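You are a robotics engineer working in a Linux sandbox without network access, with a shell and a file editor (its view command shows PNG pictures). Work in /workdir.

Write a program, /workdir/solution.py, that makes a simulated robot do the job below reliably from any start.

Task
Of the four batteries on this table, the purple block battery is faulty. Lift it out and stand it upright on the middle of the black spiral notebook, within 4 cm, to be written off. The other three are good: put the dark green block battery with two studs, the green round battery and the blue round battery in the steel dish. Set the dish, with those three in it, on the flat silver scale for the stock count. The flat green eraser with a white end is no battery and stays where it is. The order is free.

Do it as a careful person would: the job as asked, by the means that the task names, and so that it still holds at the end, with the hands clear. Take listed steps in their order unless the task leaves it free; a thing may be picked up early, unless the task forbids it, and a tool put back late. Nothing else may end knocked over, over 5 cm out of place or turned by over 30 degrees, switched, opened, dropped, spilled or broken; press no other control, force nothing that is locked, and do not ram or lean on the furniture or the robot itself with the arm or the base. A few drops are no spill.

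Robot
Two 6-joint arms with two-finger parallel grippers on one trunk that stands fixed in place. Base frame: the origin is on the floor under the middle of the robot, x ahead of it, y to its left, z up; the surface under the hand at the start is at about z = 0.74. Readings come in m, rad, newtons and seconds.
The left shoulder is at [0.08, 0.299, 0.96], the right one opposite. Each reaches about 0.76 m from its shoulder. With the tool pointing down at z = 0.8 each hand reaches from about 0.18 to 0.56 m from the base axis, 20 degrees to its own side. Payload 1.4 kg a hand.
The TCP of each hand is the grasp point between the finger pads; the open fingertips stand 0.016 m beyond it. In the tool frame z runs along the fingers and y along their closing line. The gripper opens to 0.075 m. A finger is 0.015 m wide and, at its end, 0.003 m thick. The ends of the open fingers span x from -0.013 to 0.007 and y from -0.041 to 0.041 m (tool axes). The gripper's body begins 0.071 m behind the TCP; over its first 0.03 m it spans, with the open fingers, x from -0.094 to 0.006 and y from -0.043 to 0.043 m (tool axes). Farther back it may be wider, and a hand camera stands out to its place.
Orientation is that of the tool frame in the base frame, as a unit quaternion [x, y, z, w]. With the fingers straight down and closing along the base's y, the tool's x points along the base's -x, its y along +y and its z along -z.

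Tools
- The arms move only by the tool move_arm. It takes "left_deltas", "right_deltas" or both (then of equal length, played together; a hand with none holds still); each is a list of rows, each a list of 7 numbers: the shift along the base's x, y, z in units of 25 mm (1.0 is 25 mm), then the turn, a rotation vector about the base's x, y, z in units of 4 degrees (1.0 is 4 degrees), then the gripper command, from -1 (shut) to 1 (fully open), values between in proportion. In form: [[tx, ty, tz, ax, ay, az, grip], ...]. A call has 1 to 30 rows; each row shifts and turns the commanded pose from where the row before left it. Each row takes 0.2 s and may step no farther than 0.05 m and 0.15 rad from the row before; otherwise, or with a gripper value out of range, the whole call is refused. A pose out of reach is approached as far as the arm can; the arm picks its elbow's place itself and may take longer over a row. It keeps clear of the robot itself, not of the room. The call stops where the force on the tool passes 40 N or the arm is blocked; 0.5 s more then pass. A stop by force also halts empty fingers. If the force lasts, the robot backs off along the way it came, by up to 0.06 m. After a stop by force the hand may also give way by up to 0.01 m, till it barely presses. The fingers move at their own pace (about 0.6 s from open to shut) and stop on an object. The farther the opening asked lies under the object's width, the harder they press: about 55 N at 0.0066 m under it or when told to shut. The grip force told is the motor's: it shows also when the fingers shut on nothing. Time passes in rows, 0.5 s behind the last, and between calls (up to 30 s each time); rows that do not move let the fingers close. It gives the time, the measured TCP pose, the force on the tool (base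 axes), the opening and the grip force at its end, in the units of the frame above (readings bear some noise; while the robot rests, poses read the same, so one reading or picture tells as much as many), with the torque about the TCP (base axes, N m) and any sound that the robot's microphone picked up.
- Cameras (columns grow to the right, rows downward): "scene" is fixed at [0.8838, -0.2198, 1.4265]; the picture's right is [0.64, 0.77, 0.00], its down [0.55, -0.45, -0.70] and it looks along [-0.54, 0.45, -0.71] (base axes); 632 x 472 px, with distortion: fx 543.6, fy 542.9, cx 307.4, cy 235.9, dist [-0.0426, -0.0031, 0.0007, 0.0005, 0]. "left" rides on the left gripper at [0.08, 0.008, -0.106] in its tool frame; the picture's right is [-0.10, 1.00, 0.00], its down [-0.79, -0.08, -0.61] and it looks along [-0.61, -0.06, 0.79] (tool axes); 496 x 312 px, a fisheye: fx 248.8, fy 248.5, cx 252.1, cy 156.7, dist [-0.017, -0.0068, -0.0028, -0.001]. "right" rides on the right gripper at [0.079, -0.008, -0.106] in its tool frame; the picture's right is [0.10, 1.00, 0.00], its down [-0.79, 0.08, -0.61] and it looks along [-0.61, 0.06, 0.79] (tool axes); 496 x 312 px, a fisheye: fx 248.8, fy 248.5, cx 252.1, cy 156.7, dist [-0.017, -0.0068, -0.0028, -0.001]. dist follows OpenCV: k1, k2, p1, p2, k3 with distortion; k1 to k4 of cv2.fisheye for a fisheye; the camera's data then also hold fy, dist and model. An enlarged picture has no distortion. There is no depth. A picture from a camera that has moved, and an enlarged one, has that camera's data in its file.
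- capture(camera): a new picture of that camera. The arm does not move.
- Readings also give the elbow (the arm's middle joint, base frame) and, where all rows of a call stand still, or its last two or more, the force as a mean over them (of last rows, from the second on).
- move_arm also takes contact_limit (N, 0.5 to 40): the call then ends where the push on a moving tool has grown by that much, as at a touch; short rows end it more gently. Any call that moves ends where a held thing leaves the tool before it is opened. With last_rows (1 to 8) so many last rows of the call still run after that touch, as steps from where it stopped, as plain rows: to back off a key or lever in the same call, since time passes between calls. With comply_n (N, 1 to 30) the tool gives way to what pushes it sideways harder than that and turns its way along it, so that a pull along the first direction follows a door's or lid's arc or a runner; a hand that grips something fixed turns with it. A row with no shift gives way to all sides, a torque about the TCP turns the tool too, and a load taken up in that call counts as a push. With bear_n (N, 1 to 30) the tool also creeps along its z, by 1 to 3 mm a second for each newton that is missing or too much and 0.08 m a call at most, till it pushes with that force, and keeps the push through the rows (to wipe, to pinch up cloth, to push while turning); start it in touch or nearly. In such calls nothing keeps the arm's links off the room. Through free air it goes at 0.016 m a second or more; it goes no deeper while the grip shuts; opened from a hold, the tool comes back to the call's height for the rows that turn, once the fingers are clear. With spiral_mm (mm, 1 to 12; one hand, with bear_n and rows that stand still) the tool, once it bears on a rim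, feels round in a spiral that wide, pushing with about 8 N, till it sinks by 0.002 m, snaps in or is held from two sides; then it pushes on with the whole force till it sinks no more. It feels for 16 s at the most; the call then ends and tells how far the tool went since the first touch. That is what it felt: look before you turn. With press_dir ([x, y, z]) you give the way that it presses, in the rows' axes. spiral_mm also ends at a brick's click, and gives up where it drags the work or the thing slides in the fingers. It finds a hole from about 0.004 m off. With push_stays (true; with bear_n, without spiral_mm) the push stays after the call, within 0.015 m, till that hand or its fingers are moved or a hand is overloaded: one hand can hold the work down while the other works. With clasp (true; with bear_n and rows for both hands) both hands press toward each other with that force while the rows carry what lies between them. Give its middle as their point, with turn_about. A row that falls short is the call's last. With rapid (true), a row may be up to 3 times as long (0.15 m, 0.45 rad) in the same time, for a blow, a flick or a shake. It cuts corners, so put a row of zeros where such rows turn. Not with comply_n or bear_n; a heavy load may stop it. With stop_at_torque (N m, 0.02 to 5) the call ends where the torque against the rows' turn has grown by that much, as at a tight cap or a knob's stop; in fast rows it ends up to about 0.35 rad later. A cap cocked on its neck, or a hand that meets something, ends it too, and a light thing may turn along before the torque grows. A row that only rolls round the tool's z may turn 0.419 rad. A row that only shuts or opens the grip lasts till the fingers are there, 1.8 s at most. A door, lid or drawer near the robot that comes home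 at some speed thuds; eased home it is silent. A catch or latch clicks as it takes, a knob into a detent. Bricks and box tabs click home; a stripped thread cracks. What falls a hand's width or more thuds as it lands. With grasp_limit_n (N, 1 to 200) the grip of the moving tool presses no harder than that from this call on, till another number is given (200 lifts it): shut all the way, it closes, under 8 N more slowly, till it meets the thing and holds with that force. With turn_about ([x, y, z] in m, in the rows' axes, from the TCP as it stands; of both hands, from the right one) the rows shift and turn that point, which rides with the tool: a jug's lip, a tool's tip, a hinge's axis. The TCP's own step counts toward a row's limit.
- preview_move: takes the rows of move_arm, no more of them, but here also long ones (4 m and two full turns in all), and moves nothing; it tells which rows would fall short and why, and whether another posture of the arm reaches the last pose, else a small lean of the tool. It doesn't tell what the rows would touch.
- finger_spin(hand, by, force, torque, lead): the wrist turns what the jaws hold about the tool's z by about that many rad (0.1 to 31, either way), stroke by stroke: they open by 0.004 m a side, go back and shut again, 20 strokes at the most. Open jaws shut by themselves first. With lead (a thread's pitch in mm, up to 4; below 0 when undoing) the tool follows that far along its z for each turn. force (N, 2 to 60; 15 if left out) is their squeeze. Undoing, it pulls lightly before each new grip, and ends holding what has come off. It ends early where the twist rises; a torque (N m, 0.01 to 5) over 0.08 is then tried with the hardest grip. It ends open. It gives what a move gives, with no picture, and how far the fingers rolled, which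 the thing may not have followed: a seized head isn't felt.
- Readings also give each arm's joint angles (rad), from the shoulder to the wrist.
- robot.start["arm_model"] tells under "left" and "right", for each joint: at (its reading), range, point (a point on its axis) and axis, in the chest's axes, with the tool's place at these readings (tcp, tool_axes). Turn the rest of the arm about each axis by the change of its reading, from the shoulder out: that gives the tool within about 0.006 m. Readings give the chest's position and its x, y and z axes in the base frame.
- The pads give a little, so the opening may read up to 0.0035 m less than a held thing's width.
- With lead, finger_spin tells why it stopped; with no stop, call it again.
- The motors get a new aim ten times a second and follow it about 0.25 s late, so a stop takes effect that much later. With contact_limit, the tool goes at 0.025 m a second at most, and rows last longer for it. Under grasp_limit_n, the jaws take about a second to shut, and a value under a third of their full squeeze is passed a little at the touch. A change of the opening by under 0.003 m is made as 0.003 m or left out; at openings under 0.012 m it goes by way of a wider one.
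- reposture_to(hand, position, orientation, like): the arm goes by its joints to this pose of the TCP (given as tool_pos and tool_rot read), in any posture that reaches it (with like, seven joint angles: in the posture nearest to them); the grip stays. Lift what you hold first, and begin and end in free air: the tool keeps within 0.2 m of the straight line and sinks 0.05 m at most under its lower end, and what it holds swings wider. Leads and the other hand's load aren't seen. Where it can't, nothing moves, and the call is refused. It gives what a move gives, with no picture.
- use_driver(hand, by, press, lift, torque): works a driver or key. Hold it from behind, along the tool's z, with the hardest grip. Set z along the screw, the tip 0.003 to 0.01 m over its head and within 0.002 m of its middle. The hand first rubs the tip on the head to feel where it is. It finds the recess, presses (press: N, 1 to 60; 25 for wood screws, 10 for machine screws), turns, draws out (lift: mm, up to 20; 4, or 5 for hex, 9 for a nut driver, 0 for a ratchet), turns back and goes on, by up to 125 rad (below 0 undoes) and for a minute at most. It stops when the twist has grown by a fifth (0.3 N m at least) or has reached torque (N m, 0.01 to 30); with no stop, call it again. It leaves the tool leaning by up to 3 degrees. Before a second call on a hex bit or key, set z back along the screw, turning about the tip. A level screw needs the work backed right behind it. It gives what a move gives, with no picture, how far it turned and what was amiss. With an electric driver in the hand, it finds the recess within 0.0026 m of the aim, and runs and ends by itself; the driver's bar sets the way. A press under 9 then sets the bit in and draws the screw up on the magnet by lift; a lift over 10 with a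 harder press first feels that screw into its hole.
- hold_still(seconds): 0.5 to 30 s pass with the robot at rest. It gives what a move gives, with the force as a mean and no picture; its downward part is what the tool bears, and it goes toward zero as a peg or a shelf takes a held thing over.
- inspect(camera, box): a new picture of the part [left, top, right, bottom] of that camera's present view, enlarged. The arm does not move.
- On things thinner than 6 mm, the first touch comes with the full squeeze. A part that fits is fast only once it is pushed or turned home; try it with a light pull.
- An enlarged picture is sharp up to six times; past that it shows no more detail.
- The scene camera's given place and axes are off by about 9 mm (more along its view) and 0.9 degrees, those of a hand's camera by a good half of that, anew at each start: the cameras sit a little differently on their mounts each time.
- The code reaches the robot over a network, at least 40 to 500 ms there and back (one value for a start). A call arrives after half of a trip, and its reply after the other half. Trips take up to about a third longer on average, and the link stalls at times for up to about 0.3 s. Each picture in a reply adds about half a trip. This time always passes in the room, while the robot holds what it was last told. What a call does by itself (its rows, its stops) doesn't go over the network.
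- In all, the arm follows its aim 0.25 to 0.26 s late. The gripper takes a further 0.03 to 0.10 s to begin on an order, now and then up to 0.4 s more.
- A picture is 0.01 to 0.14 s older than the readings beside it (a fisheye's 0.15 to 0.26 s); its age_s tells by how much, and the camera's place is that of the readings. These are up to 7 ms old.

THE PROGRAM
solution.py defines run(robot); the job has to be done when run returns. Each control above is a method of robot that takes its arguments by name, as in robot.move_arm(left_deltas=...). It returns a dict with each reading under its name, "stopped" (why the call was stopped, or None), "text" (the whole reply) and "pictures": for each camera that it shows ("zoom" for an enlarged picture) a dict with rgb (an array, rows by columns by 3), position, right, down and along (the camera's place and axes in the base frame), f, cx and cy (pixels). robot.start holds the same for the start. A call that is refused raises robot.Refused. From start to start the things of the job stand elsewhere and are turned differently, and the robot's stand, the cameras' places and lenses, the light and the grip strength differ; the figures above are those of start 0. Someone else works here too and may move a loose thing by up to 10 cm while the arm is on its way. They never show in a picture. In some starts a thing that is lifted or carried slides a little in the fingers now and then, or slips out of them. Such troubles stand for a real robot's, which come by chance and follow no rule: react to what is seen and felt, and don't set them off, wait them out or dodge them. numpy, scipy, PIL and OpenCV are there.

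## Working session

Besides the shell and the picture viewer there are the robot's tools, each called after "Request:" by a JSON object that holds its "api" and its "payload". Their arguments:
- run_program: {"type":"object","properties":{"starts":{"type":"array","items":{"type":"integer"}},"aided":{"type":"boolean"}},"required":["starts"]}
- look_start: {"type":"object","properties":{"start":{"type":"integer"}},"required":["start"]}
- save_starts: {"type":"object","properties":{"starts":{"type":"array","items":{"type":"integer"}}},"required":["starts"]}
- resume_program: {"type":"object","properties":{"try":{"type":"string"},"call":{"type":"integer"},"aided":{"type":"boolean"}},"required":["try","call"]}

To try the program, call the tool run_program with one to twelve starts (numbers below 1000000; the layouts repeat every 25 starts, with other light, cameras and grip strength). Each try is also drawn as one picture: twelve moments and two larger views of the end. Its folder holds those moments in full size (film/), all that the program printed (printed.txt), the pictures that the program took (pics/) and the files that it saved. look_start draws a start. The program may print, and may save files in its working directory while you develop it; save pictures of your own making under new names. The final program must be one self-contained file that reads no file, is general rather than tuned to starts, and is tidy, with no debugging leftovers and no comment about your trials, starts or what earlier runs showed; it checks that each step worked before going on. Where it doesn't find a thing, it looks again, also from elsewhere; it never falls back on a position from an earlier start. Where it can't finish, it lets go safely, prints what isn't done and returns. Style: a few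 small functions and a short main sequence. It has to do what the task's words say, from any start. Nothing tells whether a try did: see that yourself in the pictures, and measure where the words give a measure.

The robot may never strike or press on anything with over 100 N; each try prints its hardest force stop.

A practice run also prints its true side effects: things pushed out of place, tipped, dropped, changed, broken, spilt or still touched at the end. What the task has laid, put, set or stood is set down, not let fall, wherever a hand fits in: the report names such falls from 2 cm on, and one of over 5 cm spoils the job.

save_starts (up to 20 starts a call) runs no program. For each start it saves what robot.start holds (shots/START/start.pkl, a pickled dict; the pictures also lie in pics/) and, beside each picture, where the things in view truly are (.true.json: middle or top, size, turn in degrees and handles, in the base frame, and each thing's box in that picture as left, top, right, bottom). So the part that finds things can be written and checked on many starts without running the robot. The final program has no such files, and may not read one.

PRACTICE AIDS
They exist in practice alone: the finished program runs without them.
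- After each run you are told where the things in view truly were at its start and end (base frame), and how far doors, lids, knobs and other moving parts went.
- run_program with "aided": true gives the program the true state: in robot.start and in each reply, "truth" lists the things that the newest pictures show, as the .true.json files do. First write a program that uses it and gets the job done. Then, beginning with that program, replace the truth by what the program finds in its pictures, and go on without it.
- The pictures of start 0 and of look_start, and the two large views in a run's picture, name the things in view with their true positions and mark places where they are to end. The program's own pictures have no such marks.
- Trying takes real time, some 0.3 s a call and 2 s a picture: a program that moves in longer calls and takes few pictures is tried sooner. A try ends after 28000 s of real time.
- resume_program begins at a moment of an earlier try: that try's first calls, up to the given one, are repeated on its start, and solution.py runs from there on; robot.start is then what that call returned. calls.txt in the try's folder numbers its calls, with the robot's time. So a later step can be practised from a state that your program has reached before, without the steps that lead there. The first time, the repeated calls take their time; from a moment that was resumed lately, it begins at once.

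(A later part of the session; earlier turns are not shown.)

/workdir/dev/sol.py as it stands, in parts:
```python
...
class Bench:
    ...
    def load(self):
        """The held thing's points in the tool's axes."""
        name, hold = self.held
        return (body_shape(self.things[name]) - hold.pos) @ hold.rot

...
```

View /workdir/runs/006_start0/film.png

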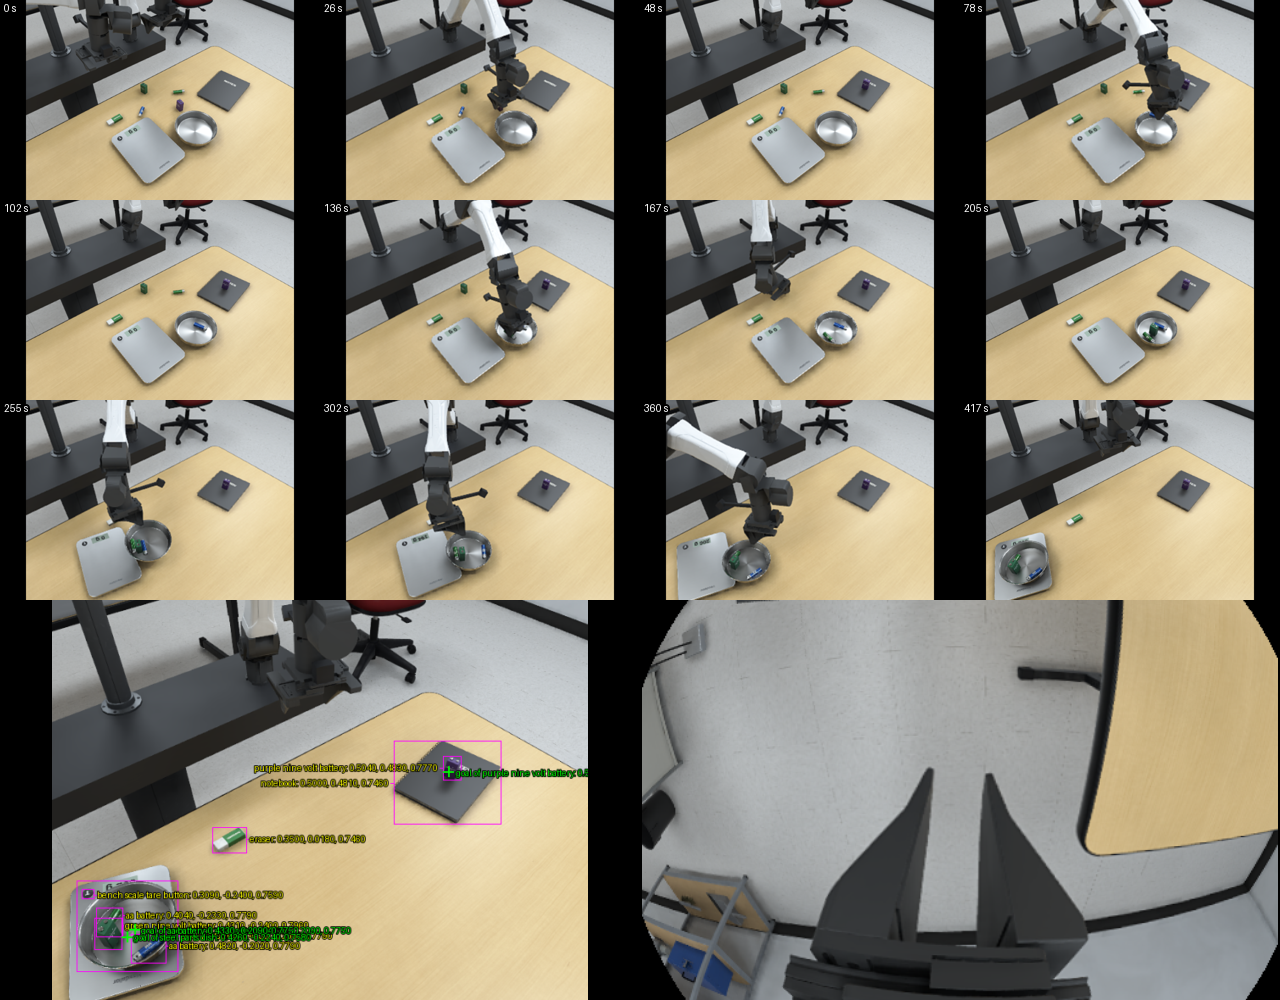

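```bash
cd /workdir; grep -n "PLAN dish" runs/006_start0/printed.txt; awk '/PLAN dish/{f=1} f' runs/006_start0/printed.txt | head -n 125 | cut -c1-200 | grep -v "inspect\|seen by" | sed 's/stopped in row.*/STOP/'
```

```text
247:PLAN dish left pos [0.5175 0.1846 0.778 ] z [ 0.23  0.07 -0.97] y [0.92 0.3  0.24] gap 0.034 -> [0.476  0.0485 0.7935] y [ 0.95 -0.2   0.24] scale 0.6s
256:PLAN dish left pos [0.5175 0.1846 0.778 ] z [ 0.23  0.07 -0.97] y [0.92 0.3  0.24] gap 0.034 -> [0.476  0.0485 0.7935] y [ 0.95 -0.2   0.24] scale 0.3s
334:PLAN dish left pos [0.4807 0.044  0.7764] z [ 0.23 -0.07 -0.97] y [ 0.92 -0.3   0.24] gap 0.034 -> [ 0.4369 -0.0609  0.7936] y [ 0.81 -0.53  0.24] scale 0.5s
344:PLAN dish left pos [0.4807 0.044  0.7764] z [ 0.23 -0.07 -0.97] y [ 0.92 -0.3   0.24] gap 0.034 -> [ 0.4489 -0.0469  0.7936] y [ 0.65 -0.72  0.24] scale 0.3s
425:PLAN dish right pos [ 0.4544 -0.0465  0.7755] z [ 0.31 -0.07 -0.95] y [-0.57  0.78 -0.24] gap 0.034 -> [ 0.3822 -0.1628  0.7934] y [-0.57  0.78 -0.24] scale 0.5s
433:PLAN dish right pos [ 0.4544 -0.0465  0.7755] z [ 0.31 -0.07 -0.95] y [-0.57  0.78 -0.24] gap 0.034 -> [ 0.3822 -0.1628  0.7934] y [-0.57  0.78 -0.24] scale 0.3s
PLAN dish left pos [0.5175 0.1846 0.778 ] z [ 0.23  0.07 -0.97] y [0.92 0.3  0.24] gap 0.034 -> [0.476  0.0485 0.7935] y [ 0.95 -0.2   0.24] scale 0.6s
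  #135 l n=26 d=[ 473.  -371.7  -96.8] g=1.00 -> t=214.3 [0.5109, 0.1897, 0.855] F[-5.1, 1.2, -0.4] gap 0.0750  
  #136 capture {'camera': 'left'}
      blue round battery [0.5816 0.2358 0.7609] yaw 22 m 0.95
      green block battery [0.5923 0.1968 0.7702] yaw 9 m 0.83
LINE UP dish [0.5848 0.2064 0.7618] yaw 0 m 0.61 offset [ 0.0022 -0.0086  0.0038] mount [ 0.0013  0.0012 -0.0049]
PLAN dish left pos [0.5175 0.1846 0.778 ] z [ 0.23  0.07 -0.97] y [0.92 0.3  0.24] gap 0.034 -> [0.476  0.0485 0.7935] y [ 0.95 -0.2   0.24] scale 0.3s
  #139 l n=1 d=[4.4 3.5 0. ] g=-0.09 -> t=216.8 [0.5158, 0.1892, 0.8558] F[-4.1, 1.5, 0.0] gap 0.0340  
  #140 l n=1 d=[-0.5  4.  -0.8] g=-0.09 -> t=217.7 [0.5169, 0.1936, 0.8542] F[-8.4, 2.4, 0.4] gap 0.0340  
  #141 l n=11 d=[  0.    0.  -43.2] g=-0.09 6-> t=220.2 [0.5191, 0.1934, 0.8262] F[1.1, -0.8, 1.2] gap 0.0340 STOP
  #142 l n=4 d=[  0.    0.  -15.2] g=-0.09 12-> t=221.6 [0.5215, 0.1935, 0.8212] F[0.4, -1.4, 2.2] gap 0.0340  
  #143 capture {'camera': 'left'}
      blue round battery [0.5837 0.2322 0.7611] yaw 22 m 0.95
      green block battery [0.5938 0.1932 0.7725] yaw 8 m 0.78
LINE UP dish [0.5848 0.2064 0.7618] yaw 0 m 0.65 offset [ 0.0013 -0.0112  0.0036] mount [ 0.0013  0.0012 -0.0049]
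  #147 l n=1 d=[-5.3  2.3  0. ] g=-0.09 -> t=223.4 [0.5137, 0.1974, 0.814] F[6.0, -3.1, 0.5] gap 0.0340  
  #148 l n=1 d=[ 2.5 -1.6  7.2] g=-0.09 -> t=224.3 [0.5133, 0.1967, 0.8145] F[-5.2, 1.5, -1.9] gap 0.0340  
  #149 l n=1 d=[ 2.9 -0.9  6.7] g=-0.09 -> t=225.2 [0.5148, 0.1956, 0.8179] F[6.6, -2.7, -1.5] gap 0.0340  
  #150 l n=11 d=[  0.    0.  -43.5] g=-0.09 6-> t=228.0 [0.5214, 0.1933, 0.79] F[-0.2, 0.1, 1.2] gap 0.0340  
  #151 l n=3 d=[ 0.   0.  36.9] g=-0.09 -> t=229.2 [0.5152, 0.1953, 0.8114] F[-0.8, -0.9, -2.3] gap 0.0340  
  #152 l n=1 d=[1.  0.5 0. ] g=-0.09 -> t=229.9 [0.5152, 0.1963, 0.8115] F[-0.8, -0.6, -2.3] gap 0.0340  
  #153 l n=1 d=[ 0.   0.  -0.2] g=-0.09 6-> t=230.7 [0.5152, 0.1963, 0.8116] F[-0.4, 0.0, -2.3] gap 0.0340  
  #154 capture {'camera': 'left'}
      blue round battery [0.5834 0.2291 0.7613] yaw 22 m 0.96
      green block battery [0.5938 0.19   0.7729] yaw 8 m 0.78
LINE UP dish [0.5848 0.2064 0.7618] yaw 0 m 0.72 offset [ 0.0011 -0.0107  0.0029] mount [ 0.0013  0.0012 -0.0049]
  #158 l n=1 d=[ 1.2 -1.   0. ] g=-0.09 -> t=232.7 [0.5166, 0.1956, 0.812] F[-2.2, 0.6, -1.2] gap 0.0340  
  #159 l n=10 d=[  0.    0.  -36.9] g=-0.09 6-> t=235.2 [0.5235, 0.1927, 0.79] F[0.7, 0.4, 2.7] gap 0.0340  
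  #160 l n=3 d=[ 0.   0.  36.9] g=-0.09 -> t=236.4 [0.5176, 0.195, 0.8109] F[-0.1, -0.2, -2.3] gap 0.0340  
  #161 l n=1 d=[-1.2  0.3  1. ] g=-0.09 -> t=237.2 [0.5169, 0.1953, 0.8131] F[1.0, -0.1, -2.1] gap 0.0340  
  #162 l n=1 d=[ 0.   0.  -1.2] g=-0.09 6-> t=238.0 [0.5169, 0.195, 0.8131] F[-0.5, -0.4, -1.1] gap 0.0340  
  #163 capture {'camera': 'left'}
      blue round battery [0.5831 0.2289 0.7613] yaw -158 m 0.96
      green block battery [0.593  0.19   0.7728] yaw 8 m 0.77
LINE UP dish [0.5848 0.2064 0.7618] yaw 0 m 0.72 offset [ 0.001  -0.0102  0.0027] mount [ 0.0013  0.0012 -0.0049]
  #167 l n=1 d=[-0.4 -0.3  0. ] g=-0.09 -> t=239.8 [0.5169, 0.1944, 0.8135] F[4.4, -2.4, -3.0] gap 0.0340  
  #168 l n=10 d=[  0.    0.  -38.3] g=-0.09 6-> t=241.6 [0.519, 0.1936, 0.8098] F[-1.0, 0.0, -0.4] gap 0.0340 STOP
  #169 l n=9 d=[  0.    0.  -34.6] g=-0.09 12-> t=244.0 [0.5214, 0.1931, 0.7827] F[0.9, -0.9, 2.0] gap 0.0340  
  #170 l n=2 d=[0. 0. 0.] g=-1.00 -> t=245.2 [0.5223, 0.1973, 0.7837] F[-1.7, 1.9, 2.3] gap 0.0025  
  #171 l n=14 d=[ -47.3 -138.6   38.4] g=-1.00 -> t=248.6 [0.474, 0.0911, 0.8042] F[6.7, -0.7, -2.6] gap 0.0024  
  #172 l n=4 d=[  1.  -32.4  17.9] g=-1.00 -> t=250.0 [0.4625, 0.051, 0.8085] F[9.8, -3.5, -4.6] gap 0.0024  
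  #173 l n=2 d=[12.5  7.7 13.6] g=-1.00 -> t=251.0 [0.467, 0.0452, 0.8182] F[1.5, -0.2, -5.1] gap 0.0024  
  #174 l n=2 d=[ 8.  13.5  3.9] g=-1.00 -> t=251.9 [0.4716, 0.0522, 0.8205] F[2.2, -1.8, -5.5] gap 0.0024  
  #175 l n=1 d=[3.4 6.5 1.6] g=-1.00 -> t=252.7 [0.4756, 0.0589, 0.8212] F[0.9, -0.2, -6.0] gap 0.0024  
AIM scale [0.5273 0.0339 0.7474] yaw -0 m 0.78 was [0.5273 0.0339 0.7474] -> dish [0.5453 0.0338 0.7774] yaw -30 m 0.09
  #176 l n=4 d=[-0.6 -0.2  0.8] g=-1.00 -> t=254.2 [0.4756, 0.0588, 0.8214] F[1.2, -2.5, -6.1] gap 0.0024  
  #177 l n=1 d=[-0.6 -0.1  0.6] g=-1.00 -> t=254.9 [0.4753, 0.0586, 0.824] F[-1.6, 0.2, -4.9] gap 0.0024  
  #178 l n=18 d=[  0.    0.  -68.2] g=-1.00 6-> t=256.1 [0.4621, 0.0636, 0.8145] F[-4.9, 4.0, -2.4] gap 0.0024 STOP
  #179 l n=15 d=[  0.    0.  -58.7] g=-1.00 12-> t=260.0 [0.4845, 0.0489, 0.7913] F[-0.8, 0.5, 0.8] gap 0.0024 STOP
  #180 l n=9 d=[  0.    0.  -35.5] g=-1.00 12-> t=262.2 [0.4856, 0.0487, 0.7894] F[-2.6, 2.5, 0.2] gap 0.0024 STOP
  #181 l n=2 d=[0. 0. 0.] g=-0.46 -> t=263.4 [0.4858, 0.0488, 0.7896] F[-2.0, 1.2, -0.6] gap 0.0204  
  #182 l n=4 d=[ 0.   0.  57.7] g=-0.46 -> t=264.7 [0.4826, 0.0508, 0.8366] F[-1.1, 0.0, -1.6] gap 0.0204  
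  #183 l n=30 d=[-443.3  508.4  103.4] g=-0.46 -> t=271.4 [0.0402, 0.5602, 0.9485] F[-0.5, 5.6, 0.4] gap 0.0204  
  #184 capture {'camera': 'scene'}
      eraser [0.3493 0.0256 0.7459] yaw 90 m 0.99
      blue round battery [0.577  0.0653 0.7604] yaw -37 m 0.98
      purple block battery [0.5065 0.4773 0.7747] yaw 17 m 0.95
      green block battery [ 0.5501 -0.0041  0.7757] yaw 138 m 0.79
SURVEY offset {'left': array([ 0.001 , -0.0102,  0.0027]), 'right': array([ 0.001 , -0.0102,  0.0027])}
      eraser [0.3493 0.0256 0.7459] yaw 90 m 0.99
      blue round battery [0.558  0.043  0.7595] yaw 172 m 1.00
      purple block battery [0.5065 0.4773 0.7747] yaw 17 m 0.95
      green block battery [0.5471 0.0043 0.771 ] yaw -22 m 1.00
      notebook [0.5078 0.4741 0.7458] yaw 11 m 0.39
      scale [ 0.4789 -0.0949  0.7475] yaw -15 m 0.65
      dish [0.5481 0.0222 0.7603] yaw 0 m 0.47
      green round battery [ 0.5303 -0.0171  0.7609] yaw -30 m 1.00
PLAN dish left pos [0.4807 0.044  0.7764] z [ 0.23 -0.07 -0.97] y [ 0.92 -0.3   0.24] gap 0.034 -> [ 0.4369 -0.0609  0.7936] y [ 0.81 -0.53  0.24] scale 0.5s
  #189 l n=30 d=[ 439.5 -506.   -98.8] g=1.00 -> t=281.3 [0.4837, 0.0544, 0.855] F[-4.7, 3.6, 0.7] gap 0.0747  
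  #190 capture {'camera': 'left'}
      blue round battery [0.5782 0.0619 0.7604] yaw -37 m 0.97
      green round battery [ 0.5321 -0.0195  0.7642] yaw 153 m 0.69
      green block battery [ 0.5562 -0.0124  0.7772] yaw 153 m 0.64
LINE UP dish [0.5481 0.0222 0.7603] yaw 0 m 0.70 offset [-0.0035 -0.0061 -0.0004] mount [ 0.0008  0.0014 -0.0049]
PLAN dish left pos [0.4807 0.044  0.7764] z [ 0.23 -0.07 -0.97] y [ 0.92 -0.3   0.24] gap 0.034 -> [ 0.4489 -0.0469  0.7936] y [ 0.65 -0.72  0.24] scale 0.3s
  #193 l n=1 d=[ 0.6 -4.2  0. ] g=-0.09 -> t=283.6 [0.4839, 0.0502, 0.8551] F[-4.5, 4.2, -0.4] gap 0.0342  
  #194 l n=11 d=[  0.    0.  -41.5] g=-0.09 6-> t=286.4 [0.4834, 0.0483, 0.8173] F[2.3, -1.5, 1.3] gap 0.0342  
  #195 capture {'camera': 'left'}
      blue round battery [0.5727 0.0664 0.7599] yaw -36 m 0.97
      green block battery [ 0.5528 -0.0101  0.7747] yaw -29 m 0.63
      green round battery [ 0.5282 -0.0179  0.7606] yaw 152 m 0.61
LINE UP dish [0.5481 0.0222 0.7603] yaw 0 m 0.59 offset [-0.0061 -0.0052  0.0053] mount [ 0.0008  0.0014 -0.0049]
  #198 l n=1 d=[3.4 0.9 0. ] g=-0.09 -> t=287.9 [0.4836, 0.0499, 0.8142] F[-5.2, 3.7, 0.5] gap 0.0342  
  #199 l n=1 d=[ 3.2 -0.7  3.1] g=-0.09 -> t=288.7 [0.4876, 0.0478, 0.8172] F[-5.0, 3.2, 0.8] gap 0.0342  
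  #200 l n=12 d=[  0.    0.  -46.1] g=-0.09 6-> t=290.4 [0.4879, 0.0469, 0.8018] F[-2.3, 2.6, -0.5] gap 0.0342 STOP
  #201 l n=8 d=[  0.    0.  -30.7] g=-0.09 12-> t=292.6 [0.4922, 0.0436, 0.7822] F[0.0, -0.3, 1.5] gap 0.0342  
  #202 l n=3 d=[ 0.   0.  36.9] g=-0.09 -> t=293.8 [0.4857, 0.0471, 0.8036] F[-2.1, 2.4, -2.1] gap 0.0342  
  #203 l n=1 d=[1.1 2.1 4.4] g=-0.09 -> t=294.6 [0.4885, 0.0469, 0.8119] F[5.0, -3.5, -1.5] gap 0.0342  
  #204 l n=1 d=[ 0.   0.  -3.9] g=-0.09 6-> t=295.4 [0.4893, 0.0467, 0.8114] F[0.9, -0.4, -0.5] gap 0.0342  
  #205 capture {'camera': 'left'}
      blue round battery [0.5744 0.0667 0.7608] yaw -36 m 0.98
      green block battery [ 0.5538 -0.012   0.7778] yaw -27 m 0.68
LINE UP dish [0.5481 0.0222 0.7603] yaw 0 m 0.57 offset [-0.0081 -0.0062  0.0037] mount [ 0.0008  0.0014 -0.0049]
  #208 l n=1 d=[-0.4  3.6  0. ] g=-0.09 -> t=296.9 [0.4892, 0.049, 0.8097] F[-1.5, -0.4, -0.9] gap 0.0342  
  #209 l n=10 d=[  0.    0.  -36.9] g=-0.09 6-> t=297.9 [0.4894, 0.0494, 0.8093] F[-2.7, 1.1, -0.1] gap 0.0342 STOP
  #210 l n=10 d=[  0.    0.  -36.5] g=-0.09 12-> t=300.5 [0.4922, 0.0485, 0.7809] F[0.3, -1.2, 0.7] gap 0.0342  
```

```bash
cd /workdir; awk '/PLAN dish/{f=1} f' runs/006_start2/printed.txt | head -n 60 | cut -c1-200 | grep -v "inspect\|seen by" | sed 's/stopped in row.*/STOP/'
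```

```text
PLAN dish right pos [ 0.4984 -0.1284  0.7779] z [ 0.21  0.24 -0.95] y [0.   0.97 0.24] gap 0.034 -> [ 0.4489 -0.3074  0.7937] y [0.69 0.69 0.24] scale 0.5s
  #177 r n=28 d=[484.7 430.7 -14.7] g=1.00 -> t=286.5 [0.5297, -0.1271, 0.937] F[-15.0, -3.7, -4.0] gap 0.0750  
  #178 capture {'camera': 'right'}
      green round battery [ 0.4985 -0.0164  0.7627] yaw 8 m 0.65
LINE UP dish [ 0.5    -0.0577  0.7619] yaw 0 m 0.47 offset [-0.0136 -0.0001 -0.004 ] mount [ 0.0016 -0.0011 -0.005 ]
PLAN dish right pos [ 0.4984 -0.1284  0.7779] z [ 0.21  0.24 -0.95] y [0.   0.97 0.24] gap 0.034 -> [ 0.4489 -0.3074  0.7937] y [0.69 0.69 0.24] scale 0.3s
  #181 r n=2 d=[-17.7  -1.2   0. ] g=-0.09 -> t=288.8 [0.5118, -0.1312, 0.9288] F[9.6, 2.4, 2.6] gap 0.0342  
  #182 r n=1 d=[0.2 2.9 8.2] g=-0.09 -> t=289.6 [0.5124, -0.1283, 0.937] F[-0.5, -0.1, -1.6] gap 0.0342  
  #183 r n=30 d=[   0.    0. -118.] g=-0.09 6-> t=290.7 [0.5131, -0.1288, 0.9337] F[4.8, 1.9, 1.4] gap 0.0342 STOP
  #184 r n=29 d=[   0.     0.  -114.7] g=-0.09 12-> t=297.2 [0.5131, -0.1262, 0.8278] F[-2.5, -0.3, 1.0] gap 0.0342  
  #185 capture {'camera': 'right'}
      blue round battery [ 0.4726 -0.0818  0.7595] yaw 141 m 0.90
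      eraser [ 0.5855 -0.0252  0.7401] yaw 14 m 0.72
LINE UP dish [ 0.5    -0.0577  0.7619] yaw 0 m 0.66 offset [-0.0092 -0.0028 -0.001 ] mount [ 0.0016 -0.0011 -0.005 ]
  #188 r n=1 d=[-5.6  0.6  0. ] g=-0.09 -> t=299.1 [0.505, -0.1274, 0.8234] F[-6.9, -2.7, -1.1] gap 0.0342  
  #189 r n=1 d=[2.5 1.8 4.4] g=-0.09 -> t=300.0 [0.5064, -0.1257, 0.825] F[-5.0, -1.5, -0.3] gap 0.0342  
  #190 r n=12 d=[  0.    0.  -46.1] g=-0.09 6-> t=303.0 [0.511, -0.1234, 0.7884] F[-0.2, -0.2, 1.6] gap 0.0342  
  #191 r n=3 d=[ 0.  0. 37.] g=-0.09 -> t=304.3 [0.5038, -0.1246, 0.8071] F[-0.5, -1.1, -2.7] gap 0.0342  
  #192 r n=1 d=[ 3.7 -1.   8.9] g=-0.09 -> t=305.1 [0.5081, -0.1244, 0.8185] F[2.8, 1.3, -1.1] gap 0.0342  
  #193 r n=1 d=[ 0.   0.  -2.5] g=-0.09 6-> t=306.0 [0.5083, -0.1246, 0.8181] F[0.8, 0.2, -0.5] gap 0.0342  
  #194 capture {'camera': 'right'}
      blue round battery [ 0.4793 -0.0826  0.7603] yaw -40 m 0.93
      green block battery [ 0.5086 -0.0511  0.7843] yaw 67 m 0.56
LINE UP dish [ 0.5    -0.0577  0.7619] yaw 0 m 0.74 offset [-0.0095 -0.0029 -0.0022] mount [ 0.0016 -0.0011 -0.005 ]
  #197 r n=1 d=[-0.5 -0.9  0. ] g=-0.09 -> t=307.8 [0.5092, -0.1253, 0.8182] F[5.3, 1.0, -0.8] gap 0.0342  
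  #198 r n=10 d=[  0.    0.  -38.1] g=-0.09 6-> t=310.7 [0.5108, -0.125, 0.7941] F[-1.0, 0.5, -0.8] gap 0.0342 STOP
  #199 r n=4 d=[  0.   0. -14.] g=-0.09 12-> t=312.1 [0.5138, -0.1241, 0.7904] F[0.9, -0.4, 2.6] gap 0.0342  
  #200 r n=3 d=[ 0.  0. 37.] g=-0.09 -> t=313.4 [0.507, -0.1257, 0.8086] F[-1.1, 0.3, -2.1] gap 0.0342  
  #201 r n=1 d=[0.8 0.2 8.5] g=-0.09 -> t=314.2 [0.5071, -0.1259, 0.8164] F[0.2, -0.7, -1.9] gap 0.0342  
  #202 r n=1 d=[0.  0.  0.7] g=-0.09 6-> t=315.3 [0.5078, -0.1248, 0.8169] F[2.3, 0.6, -0.1] gap 0.0342 STOP
  #203 r n=1 d=[0.  0.  0.2] g=-0.09 12-> t=316.2 [0.5077, -0.1249, 0.8169] F[1.9, 0.4, -0.5] gap 0.0342  
  #204 capture {'camera': 'right'}
      blue round battery [ 0.478  -0.0831  0.7603] yaw -40 m 0.93
      eraser [ 0.5884 -0.0322  0.7454] yaw 17 m 0.67
      green block battery [ 0.5072 -0.0518  0.7842] yaw 66 m 0.55
LINE UP dish [ 0.5    -0.0577  0.7619] yaw 0 m 0.74 offset [-0.0091 -0.0032 -0.0018] mount [ 0.0016 -0.0011 -0.005 ]
  #207 r n=1 d=[-0.2 -0.3  0. ] g=-0.09 -> t=318.1 [0.5077, -0.1249, 0.8168] F[2.1, 0.6, 0.4] gap 0.0342  
  #208 r n=10 d=[  0.    0.  -37.1] g=-0.09 6-> t=320.7 [0.5089, -0.1247, 0.7869] F[-0.5, -0.2, 2.2] gap 0.0342  
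  #209 r n=2 d=[0. 0. 0.] g=-1.00 -> t=322.0 [0.5097, -0.1248, 0.7871] F[-0.4, -1.4, 2.1] gap 0.0036  
  #210 r n=17 d=[ -51.7 -179.4   39.8] g=-1.00 -> t=326.1 [0.4453, -0.2869, 0.8086] F[8.5, 2.9, -6.3] gap 0.0032  
  #211 r n=3 d=[ 12.7 -17.3  18.3] g=-1.00 -> t=327.3 [0.4513, -0.3192, 0.8202] F[2.1, 0.5, -5.5] gap 0.0032  
  #212 r n=2 d=[ 6.7 15.   6.7] g=-1.00 -> t=328.4 [0.4549, -0.3121, 0.8235] F[0.6, 0.4, -4.9] gap 0.0032  
  #213 r n=2 d=[3.1 7.9 3.4] g=-1.00 -> t=329.4 [0.4572, -0.3046, 0.8255] F[0.6, -1.0, -5.6] gap 0.0032  
AIM scale [ 0.4821 -0.2584  0.7477] yaw -0 m 0.72 was [ 0.4821 -0.2584  0.7477] -> dish [ 0.5001 -0.2586  0.7777] yaw -45 m 0.20
  #214 r n=4 d=[0.8 0.4 1. ] g=-1.00 -> t=330.9 [0.4576, -0.3044, 0.8266] F[1.5, -0.7, -5.8] gap 0.0032  
  #215 r n=1 d=[ 0.4  0.2 -0.1] g=-1.00 -> t=331.7 [0.4586, -0.3038, 0.8271] F[0.8, 0.3, -5.3] gap 0.0032  
  #216 r n=17 d=[  0.    0.  -66.6] g=-1.00 6-> t=334.2 [0.4639, -0.306, 0.8107] F[-0.4, -0.2, -0.6] gap 0.0032 STOP
  #217 r n=13 d=[  0.    0.  -50.2] g=-1.00 12-> t=336.3 [0.4625, -0.308, 0.8062] F[-0.2, -0.3, 1.3] gap 0.0032 STOP
```

```bash
cd /workdir; head -n 150 runs/006_start3/printed.txt | cut -c1-200 | grep -v "inspect\|seen by" | sed 's/stopped in row.*/STOP/'; python3 -c "
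import json;print(json.dumps(json.load(open('shots/0/pics/000_scene.true.json')))[:1500])"
```

```text
  #1 l n=26 d=[-234.3  546.   -33.3] g=1.00 -> t=5.9 [0.0425, 0.5621, 0.9413] F[0.5, 5.3, 0.6] gap 0.0749  
  #2 r n=15 d=[-279.6 -284.1  -51.8] g=1.00 -> t=9.7 [0.0391, -0.5596, 0.9477] F[1.4, 2.4, 0.7] gap 0.0749  
  #3 capture {'camera': 'scene'}
      eraser [ 0.3295 -0.3393  0.7462] yaw 90 m 1.00
      green block battery [ 0.2702 -0.1615  0.7623] yaw 15 m 0.96
      green round battery [ 0.3338 -0.018   0.747 ] yaw 125 m 0.94
      blue round battery [ 0.3512 -0.2205  0.7471] yaw 68 m 0.90
      purple block battery [ 0.2516 -0.1175  0.7625] yaw 57 m 0.79
SURVEY offset {'left': array([0., 0., 0.]), 'right': array([0., 0., 0.])}
      eraser [ 0.3295 -0.3393  0.7462] yaw 90 m 1.00
      green block battery [ 0.2702 -0.1615  0.7623] yaw 15 m 0.96
      green round battery [ 0.3338 -0.018   0.747 ] yaw 125 m 0.94
      blue round battery [ 0.3512 -0.2205  0.7471] yaw 68 m 0.90
      purple block battery [ 0.2516 -0.1175  0.7625] yaw 57 m 0.79
      notebook [0.3746 0.141  0.7454] yaw -84 m 0.67
      scale [ 0.5111 -0.333   0.7501] yaw -1 m 0.65
      dish [ 0.4885 -0.0922  0.7623] yaw 0 m 0.50
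PLAN purple block battery right pos [ 0.2527 -0.1158  0.7752] z [-0.14 -0.22 -0.97] y [-0.84  0.54  0.  ] gap 0.049 -> [0.3757 0.1392 0.7872] y [0.87 0.5  0.  ] notebook 0.1s
  #9 r n=24 d=[ 213.6  443.8 -104.5] g=1.00 -> t=20.2 [0.2501, -0.1151, 0.8408] F[0.7, 0.0, -1.2] gap 0.0749  
  #10 capture {'camera': 'right'}
      green round battery [ 0.3528 -0.0414  0.7479] yaw 126 m 0.98
      purple block battery [ 0.2761 -0.1374  0.7481] yaw 54 m 0.96
      eraser [ 0.3076 -0.1916  0.7195] yaw 16 m 0.67
      green block battery [ 0.2953 -0.1857  0.7481] yaw 18 m 0.58
  #14 r n=24 d=[-210.6 -444.    99.2] g=1.00 -> t=27.8 [0.0427, -0.5592, 0.9374] F[1.1, -4.3, 2.5] gap 0.0749  
  #15 capture {'camera': 'scene'}
      eraser [ 0.3295 -0.3393  0.7463] yaw 90 m 1.00
      green block battery [ 0.2703 -0.1615  0.7624] yaw 15 m 0.96
      green round battery [ 0.3339 -0.0181  0.7472] yaw 125 m 0.94
      blue round battery [ 0.3511 -0.2205  0.7471] yaw 68 m 0.91
      purple block battery [ 0.2514 -0.1175  0.7623] yaw 57 m 0.80
SURVEY offset {'left': array([0., 0., 0.]), 'right': array([0., 0., 0.])}
      eraser [ 0.3295 -0.3393  0.7463] yaw 90 m 1.00
      green block battery [ 0.2703 -0.1615  0.7624] yaw 15 m 0.96
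      green round battery [ 0.3339 -0.0181  0.7472] yaw 125 m 0.94
      blue round battery [ 0.3511 -0.2205  0.7471] yaw 68 m 0.91
      purple block battery [ 0.2514 -0.1175  0.7623] yaw 57 m 0.80
      notebook [0.3745 0.1413 0.7447] yaw -85 m 0.67
      scale [ 0.5112 -0.3331  0.75  ] yaw -1 m 0.66
      dish [ 0.4886 -0.0923  0.7622] yaw 0 m 0.50
Setback: the purple block battery is 3 cm from where it was expected
  #21 capture {'camera': 'scene'}
      eraser [ 0.3295 -0.3393  0.7463] yaw 90 m 1.00
      green block battery [ 0.2703 -0.1615  0.7624] yaw 15 m 0.96
      green round battery [ 0.3338 -0.018   0.7471] yaw 125 m 0.94
      blue round battery [ 0.3511 -0.2205  0.7471] yaw 68 m 0.91
      purple block battery [ 0.2516 -0.1175  0.7625] yaw 58 m 0.80
SURVEY offset {'left': array([-0.0246,  0.0199,  0.0144]), 'right': array([-0.0246,  0.0199,  0.0144])}
      eraser [ 0.3295 -0.3393  0.7463] yaw 90 m 1.00
      green block battery [ 0.2703 -0.1615  0.7624] yaw 15 m 0.96
      green round battery [ 0.3338 -0.018   0.7471] yaw 125 m 0.94
      blue round battery [ 0.3511 -0.2205  0.7471] yaw 68 m 0.91
      purple block battery [ 0.2516 -0.1175  0.7625] yaw 58 m 0.80
      notebook [0.3747 0.1409 0.745 ] yaw -84 m 0.67
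      scale [ 0.5112 -0.3329  0.75  ] yaw -1 m 0.65
      dish [ 0.4885 -0.0922  0.7621] yaw 0 m 0.49
PLAN purple block battery right pos [ 0.2527 -0.1158  0.7752] z [-0.14 -0.22 -0.97] y [-0.84  0.53  0.  ] gap 0.049 -> [0.3727 0.1415 0.7867] y [-0.26 -0.97  0.  ] notebook 0.1s
  #27 r n=24 d=[ 234.5  423.5 -108.5] g=1.00 -> t=42.6 [0.2768, -0.134, 0.832] F[0.5, 0.4, -1.1] gap 0.0749  
  #28 capture {'camera': 'right'}
      green block battery [ 0.2688 -0.1638  0.7607] yaw 18 m 0.97
      purple block battery [ 0.2496 -0.1137  0.7567] yaw 51 m 0.95
      green round battery [ 0.3346 -0.0135  0.7481] yaw 127 m 0.80
LINE UP purple block battery [ 0.2516 -0.1175  0.7625] yaw 51 m 0.95 offset [-0.0226  0.0161  0.0202] mount [-0.0054  0.0011 -0.    ]
PLAN purple block battery right pos [ 0.2529 -0.1159  0.7752] z [-0.16 -0.2  -0.97] y [-0.78  0.62  0.  ] gap 0.049 -> [0.3727 0.1415 0.7867] y [-0.26 -0.97  0.  ] notebook 0.1s
  #32 r n=3 d=[-1.3  2.   0. ] g=0.30 -> t=46.0 [0.2758, -0.1338, 0.8324] F[-3.6, -1.9, -0.2] gap 0.0490  
  #33 r n=9 d=[  0.    0.  -32.6] g=0.30 6-> t=48.6 [0.2782, -0.1321, 0.8036] F[-0.8, 0.1, 3.0] gap 0.0490  
  #34 capture {'camera': 'right'}
CLOSE purple block battery [ 0.2516 -0.1175  0.7625] yaw 54 m 0.88 offset [-0.0219  0.0184  0.0141]
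  #36 r n=1 d=[-3.5 -2.1  0. ] g=0.30 -> t=50.4 [0.2725, -0.1365, 0.7996] F[0.0, 2.2, -1.1] gap 0.0490  
  #37 r n=1 d=[2.2 2.3 4. ] g=0.30 -> t=51.4 [0.2726, -0.1363, 0.8] F[3.2, 3.8, -3.7] gap 0.0490  
  #38 r n=1 d=[2.1 2.1 3.6] g=0.30 -> t=52.4 [0.2746, -0.1344, 0.8026] F[-2.3, -2.2, -1.2] gap 0.0490  
  #39 r n=11 d=[  0.    0.  -41.5] g=0.30 6-> t=55.4 [0.2792, -0.1302, 0.7694] F[-0.5, -0.3, 2.2] gap 0.0490  
  #40 r n=3 d=[ 0.   0.  44.7] g=0.30 -> t=56.7 [0.2756, -0.1345, 0.8054] F[0.8, 0.2, -4.1] gap 0.0490  
  #41 r n=1 d=[-0.9  0.3  0.4] g=0.30 -> t=57.7 [0.2756, -0.1331, 0.8074] F[4.0, 3.3, -2.3] gap 0.0490  
  #42 r n=1 d=[ 0.   0.  -1.6] g=0.30 6-> t=58.7 [0.2756, -0.1332, 0.8072] F[0.4, 0.6, -0.5] gap 0.0490  
  #43 capture {'camera': 'right'}
CLOSE purple block battery [ 0.2516 -0.1175  0.7625] yaw 53 m 0.81 offset [-0.0214  0.0179  0.011 ]
  #45 r n=1 d=[-1.4 -0.5  0. ] g=0.30 -> t=60.5 [0.2751, -0.1328, 0.8073] F[2.1, 0.6, -1.5] gap 0.0490  
  #46 r n=11 d=[  0.    0.  -43.1] g=0.30 6-> t=63.5 [0.2769, -0.1312, 0.7684] F[-1.2, -0.9, 1.5] gap 0.0490  
  #47 r n=2 d=[0. 0. 0.] g=-1.00 -> t=64.9 [0.2764, -0.1313, 0.7684] F[-0.6, -0.9, 2.1] gap 0.0157  
  #48 r n=18 d=[ 66.6 106.6  51.6] g=-1.00 -> t=69.4 [0.34, -0.0253, 0.8174] F[-4.6, -9.4, 0.6] gap 0.0157  
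  #49 r n=18 d=[ 51.  148.2 -12.2] g=-1.00 -> t=73.8 [0.3931, 0.1228, 0.8084] F[-4.6, -9.4, 1.2] gap 0.0157  
  #50 r n=1 d=[ 0.9  0.8 -0.6] g=-1.00 -> t=74.8 [0.3935, 0.1232, 0.8085] F[-3.4, -6.2, 0.7] gap 0.0157  
  #51 capture {'camera': 'right'}
AIM notebook [0.376  0.1403 0.745 ] yaw 95 m 0.34 was [0.3747 0.1409 0.745 ] -> purple block battery [0.376  0.1403 0.774 ] yaw 165 m 1.15
  #52 r n=4 d=[ 1.9 -0.3 -0.4] g=-1.00 -> t=77.1 [0.3965, 0.1238, 0.8084] F[-2.9, -3.4, 2.7] gap 0.0157  
  #53 r n=1 d=[-1.1 -0.9 -0.3] g=-1.00 -> t=78.1 [0.3962, 0.124, 0.8084] F[1.3, 3.2, 1.2] gap 0.0157  
  #54 r n=17 d=[  0.    0.  -67.6] g=-1.00 6-> t=79.5 [0.3949, 0.1229, 0.8088] F[-3.5, -6.4, -0.2] gap 0.0157 STOP
  #55 r n=18 d=[  0.   0. -68.] g=-1.00 12-> t=83.0 [0.4039, 0.1291, 0.8086] F[0.1, 1.3, 0.2] gap 0.0157 STOP
Setback: the purple block battery did not come to rest at the right height
  #56 r n=2 d=[0. 0. 0.] g=-0.07 -> t=84.3 [0.4034, 0.1294, 0.8082] F[-2.0, -4.4, 0.8] gap 0.0347  
  #57 r n=3 d=[ 0.   0.  30.8] g=-0.07 -> t=85.7 [0.4024, 0.1281, 0.8278] F[4.4, 9.7, -0.4] gap 0.0347  
  #58 r n=20 d=[  66.1 -526.    53. ] g=-0.07 -> t=90.7 [0.4702, -0.395, 0.8857] F[8.1, -1.1, 0.1] gap 0.0347  
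  #59 r n=20 d=[-429.  -161.2   59.2] g=-0.07 -> t=95.4 [0.0411, -0.5568, 0.9494] F[0.3, -2.2, -0.3] gap 0.0347  
  #60 capture {'camera': 'scene'}
      eraser [ 0.3295 -0.3394  0.7462] yaw 90 m 1.00
      purple block battery [0.4195 0.1474 0.7642] yaw -13 m 0.96 LYING z=[ 1.  -0.2  0. ]
      green block battery [ 0.2703 -0.1615  0.7625] yaw 15 m 0.96
      green round battery [ 0.3338 -0.0179  0.7472] yaw 124 m 0.94
      blue round battery [ 0.3512 -0.2205  0.7471] yaw 68 m 0.91
SURVEY offset {'left': array([-0.0214,  0.0179,  0.011 ]), 'right': array([-0.0214,  0.0179,  0.011 ])}
      eraser [ 0.3295 -0.3394  0.7462] yaw 90 m 1.00
      purple block battery [0.4195 0.1474 0.7642] yaw -13 m 0.96 LYING z=[ 1.  -0.2  0. ]
      green block battery [ 0.2703 -0.1615  0.7625] yaw 15 m 0.96
      green round battery [ 0.3338 -0.0179  0.7472] yaw 124 m 0.94
      blue round battery [ 0.3512 -0.2205  0.7471] yaw 68 m 0.91
      notebook [0.3747 0.1411 0.7448] yaw -85 m 0.67
      scale [ 0.5113 -0.3329  0.7498] yaw -0 m 0.65
      dish [ 0.4885 -0.0923  0.7623] yaw 0 m 0.49
PLAN purple block battery left pos [0.4273 0.1456 0.7694] z [ 0.  0. -1.] y [0.23 0.97 0.  ] gap 0.049 -> [0.3619 0.3078 0.758 ] y [-0.97  0.23  0.  ] None 0.4s
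  #66 l n=25 d=[ 406.1 -433.1 -110.7] g=1.00 -> t=106.3 [0.4503, 0.1302, 0.8322] F[-8.2, 3.5, -0.4] gap 0.0749  
  #67 capture {'camera': 'left'}
      purple block battery [0.4188 0.127  0.7739] yaw -9 m 0.99 LYING z=[ 1.  -0.2  0. ]
LINE UP purple block battery [0.4195 0.1474 0.7642] yaw -9 m 0.99 LYING z=[ 1.  -0.2  0. ] offset [-0.0206  0.0383  0.0013] mount [-0.      0.002   0.0068]
{"time_s": 0.0, "things": [{"name": "purple nine volt battery", "centre": [0.462, 0.253, 0.764], "size": [0.026, 0.017, 0.048], "yaw": -7.0, "tilt": 0, "foot_top_z": [0.74, 0.788], "box": [354, 233, 372, 264]}, {"name": "notebook", "centre": [0.5, 0.481, 0.746], "size": [0.155, 0.21, 0.013], "yaw": 11.0, "tilt": 0, "foot_top_z": [0.74, 0.753], "box": [403, 166, 529, 264]}, {"name": "green nine volt battery", "centre": [0.293, 0.202, 0.764], "size": [0.026, 0.017, 0.048], "yaw": 11.0, "tilt": 0, "foot_top_z": [0.74, 0.788], "box": [269, 194, 287, 223]}, {"name": "steel parts dish", "centre": [0.585, 0.214, 0.761], "size": [0.15, 0.146, 0.042], "yaw": 91.0, "tilt": 0, "foot_top_z": [0.74, 0.782], "box": [351, 261, 451, 346]}, {"name": "aa battery", "centre": [0.39, 0.315, 0.747], "size": [0.05, 0.014, 0.015], "yaw": -119.0, "tilt": 0, "foot_top_z": [0.74, 0.754], "box": [346, 211, 374, 222]}, {"name": "aa battery", "centre": [0.383, 0.12, 0.747], "size": [0.05, 0.014, 0.015], "yaw": 127.0, "tilt": 0, "foot_top_z": [0.74, 0.754], "box": [263, 251, 280, 278]}, {"name": "bench scale pan", "top": [0.548, 0.038, 0.758], "size": [0.146, 0.14], "yaw": -90.0}, {"name": "eraser", "centre": [0.35, 0.018, 0.746], "size": [0.062, 0.022, 0.012], "yaw": -90.0, "tilt": 0, "foot_top_z": [0.74, 0.752], "box": [189, 268, 229, 298]}, {"name": "bench scale tare button", "centre": [0.444, -0.017, 0.759], "handles":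 [[0.444, -0.017, 0.761]], "moves": "slides", "axis": [0.0, 0.0, -1.0], "now": -0.0, 
```

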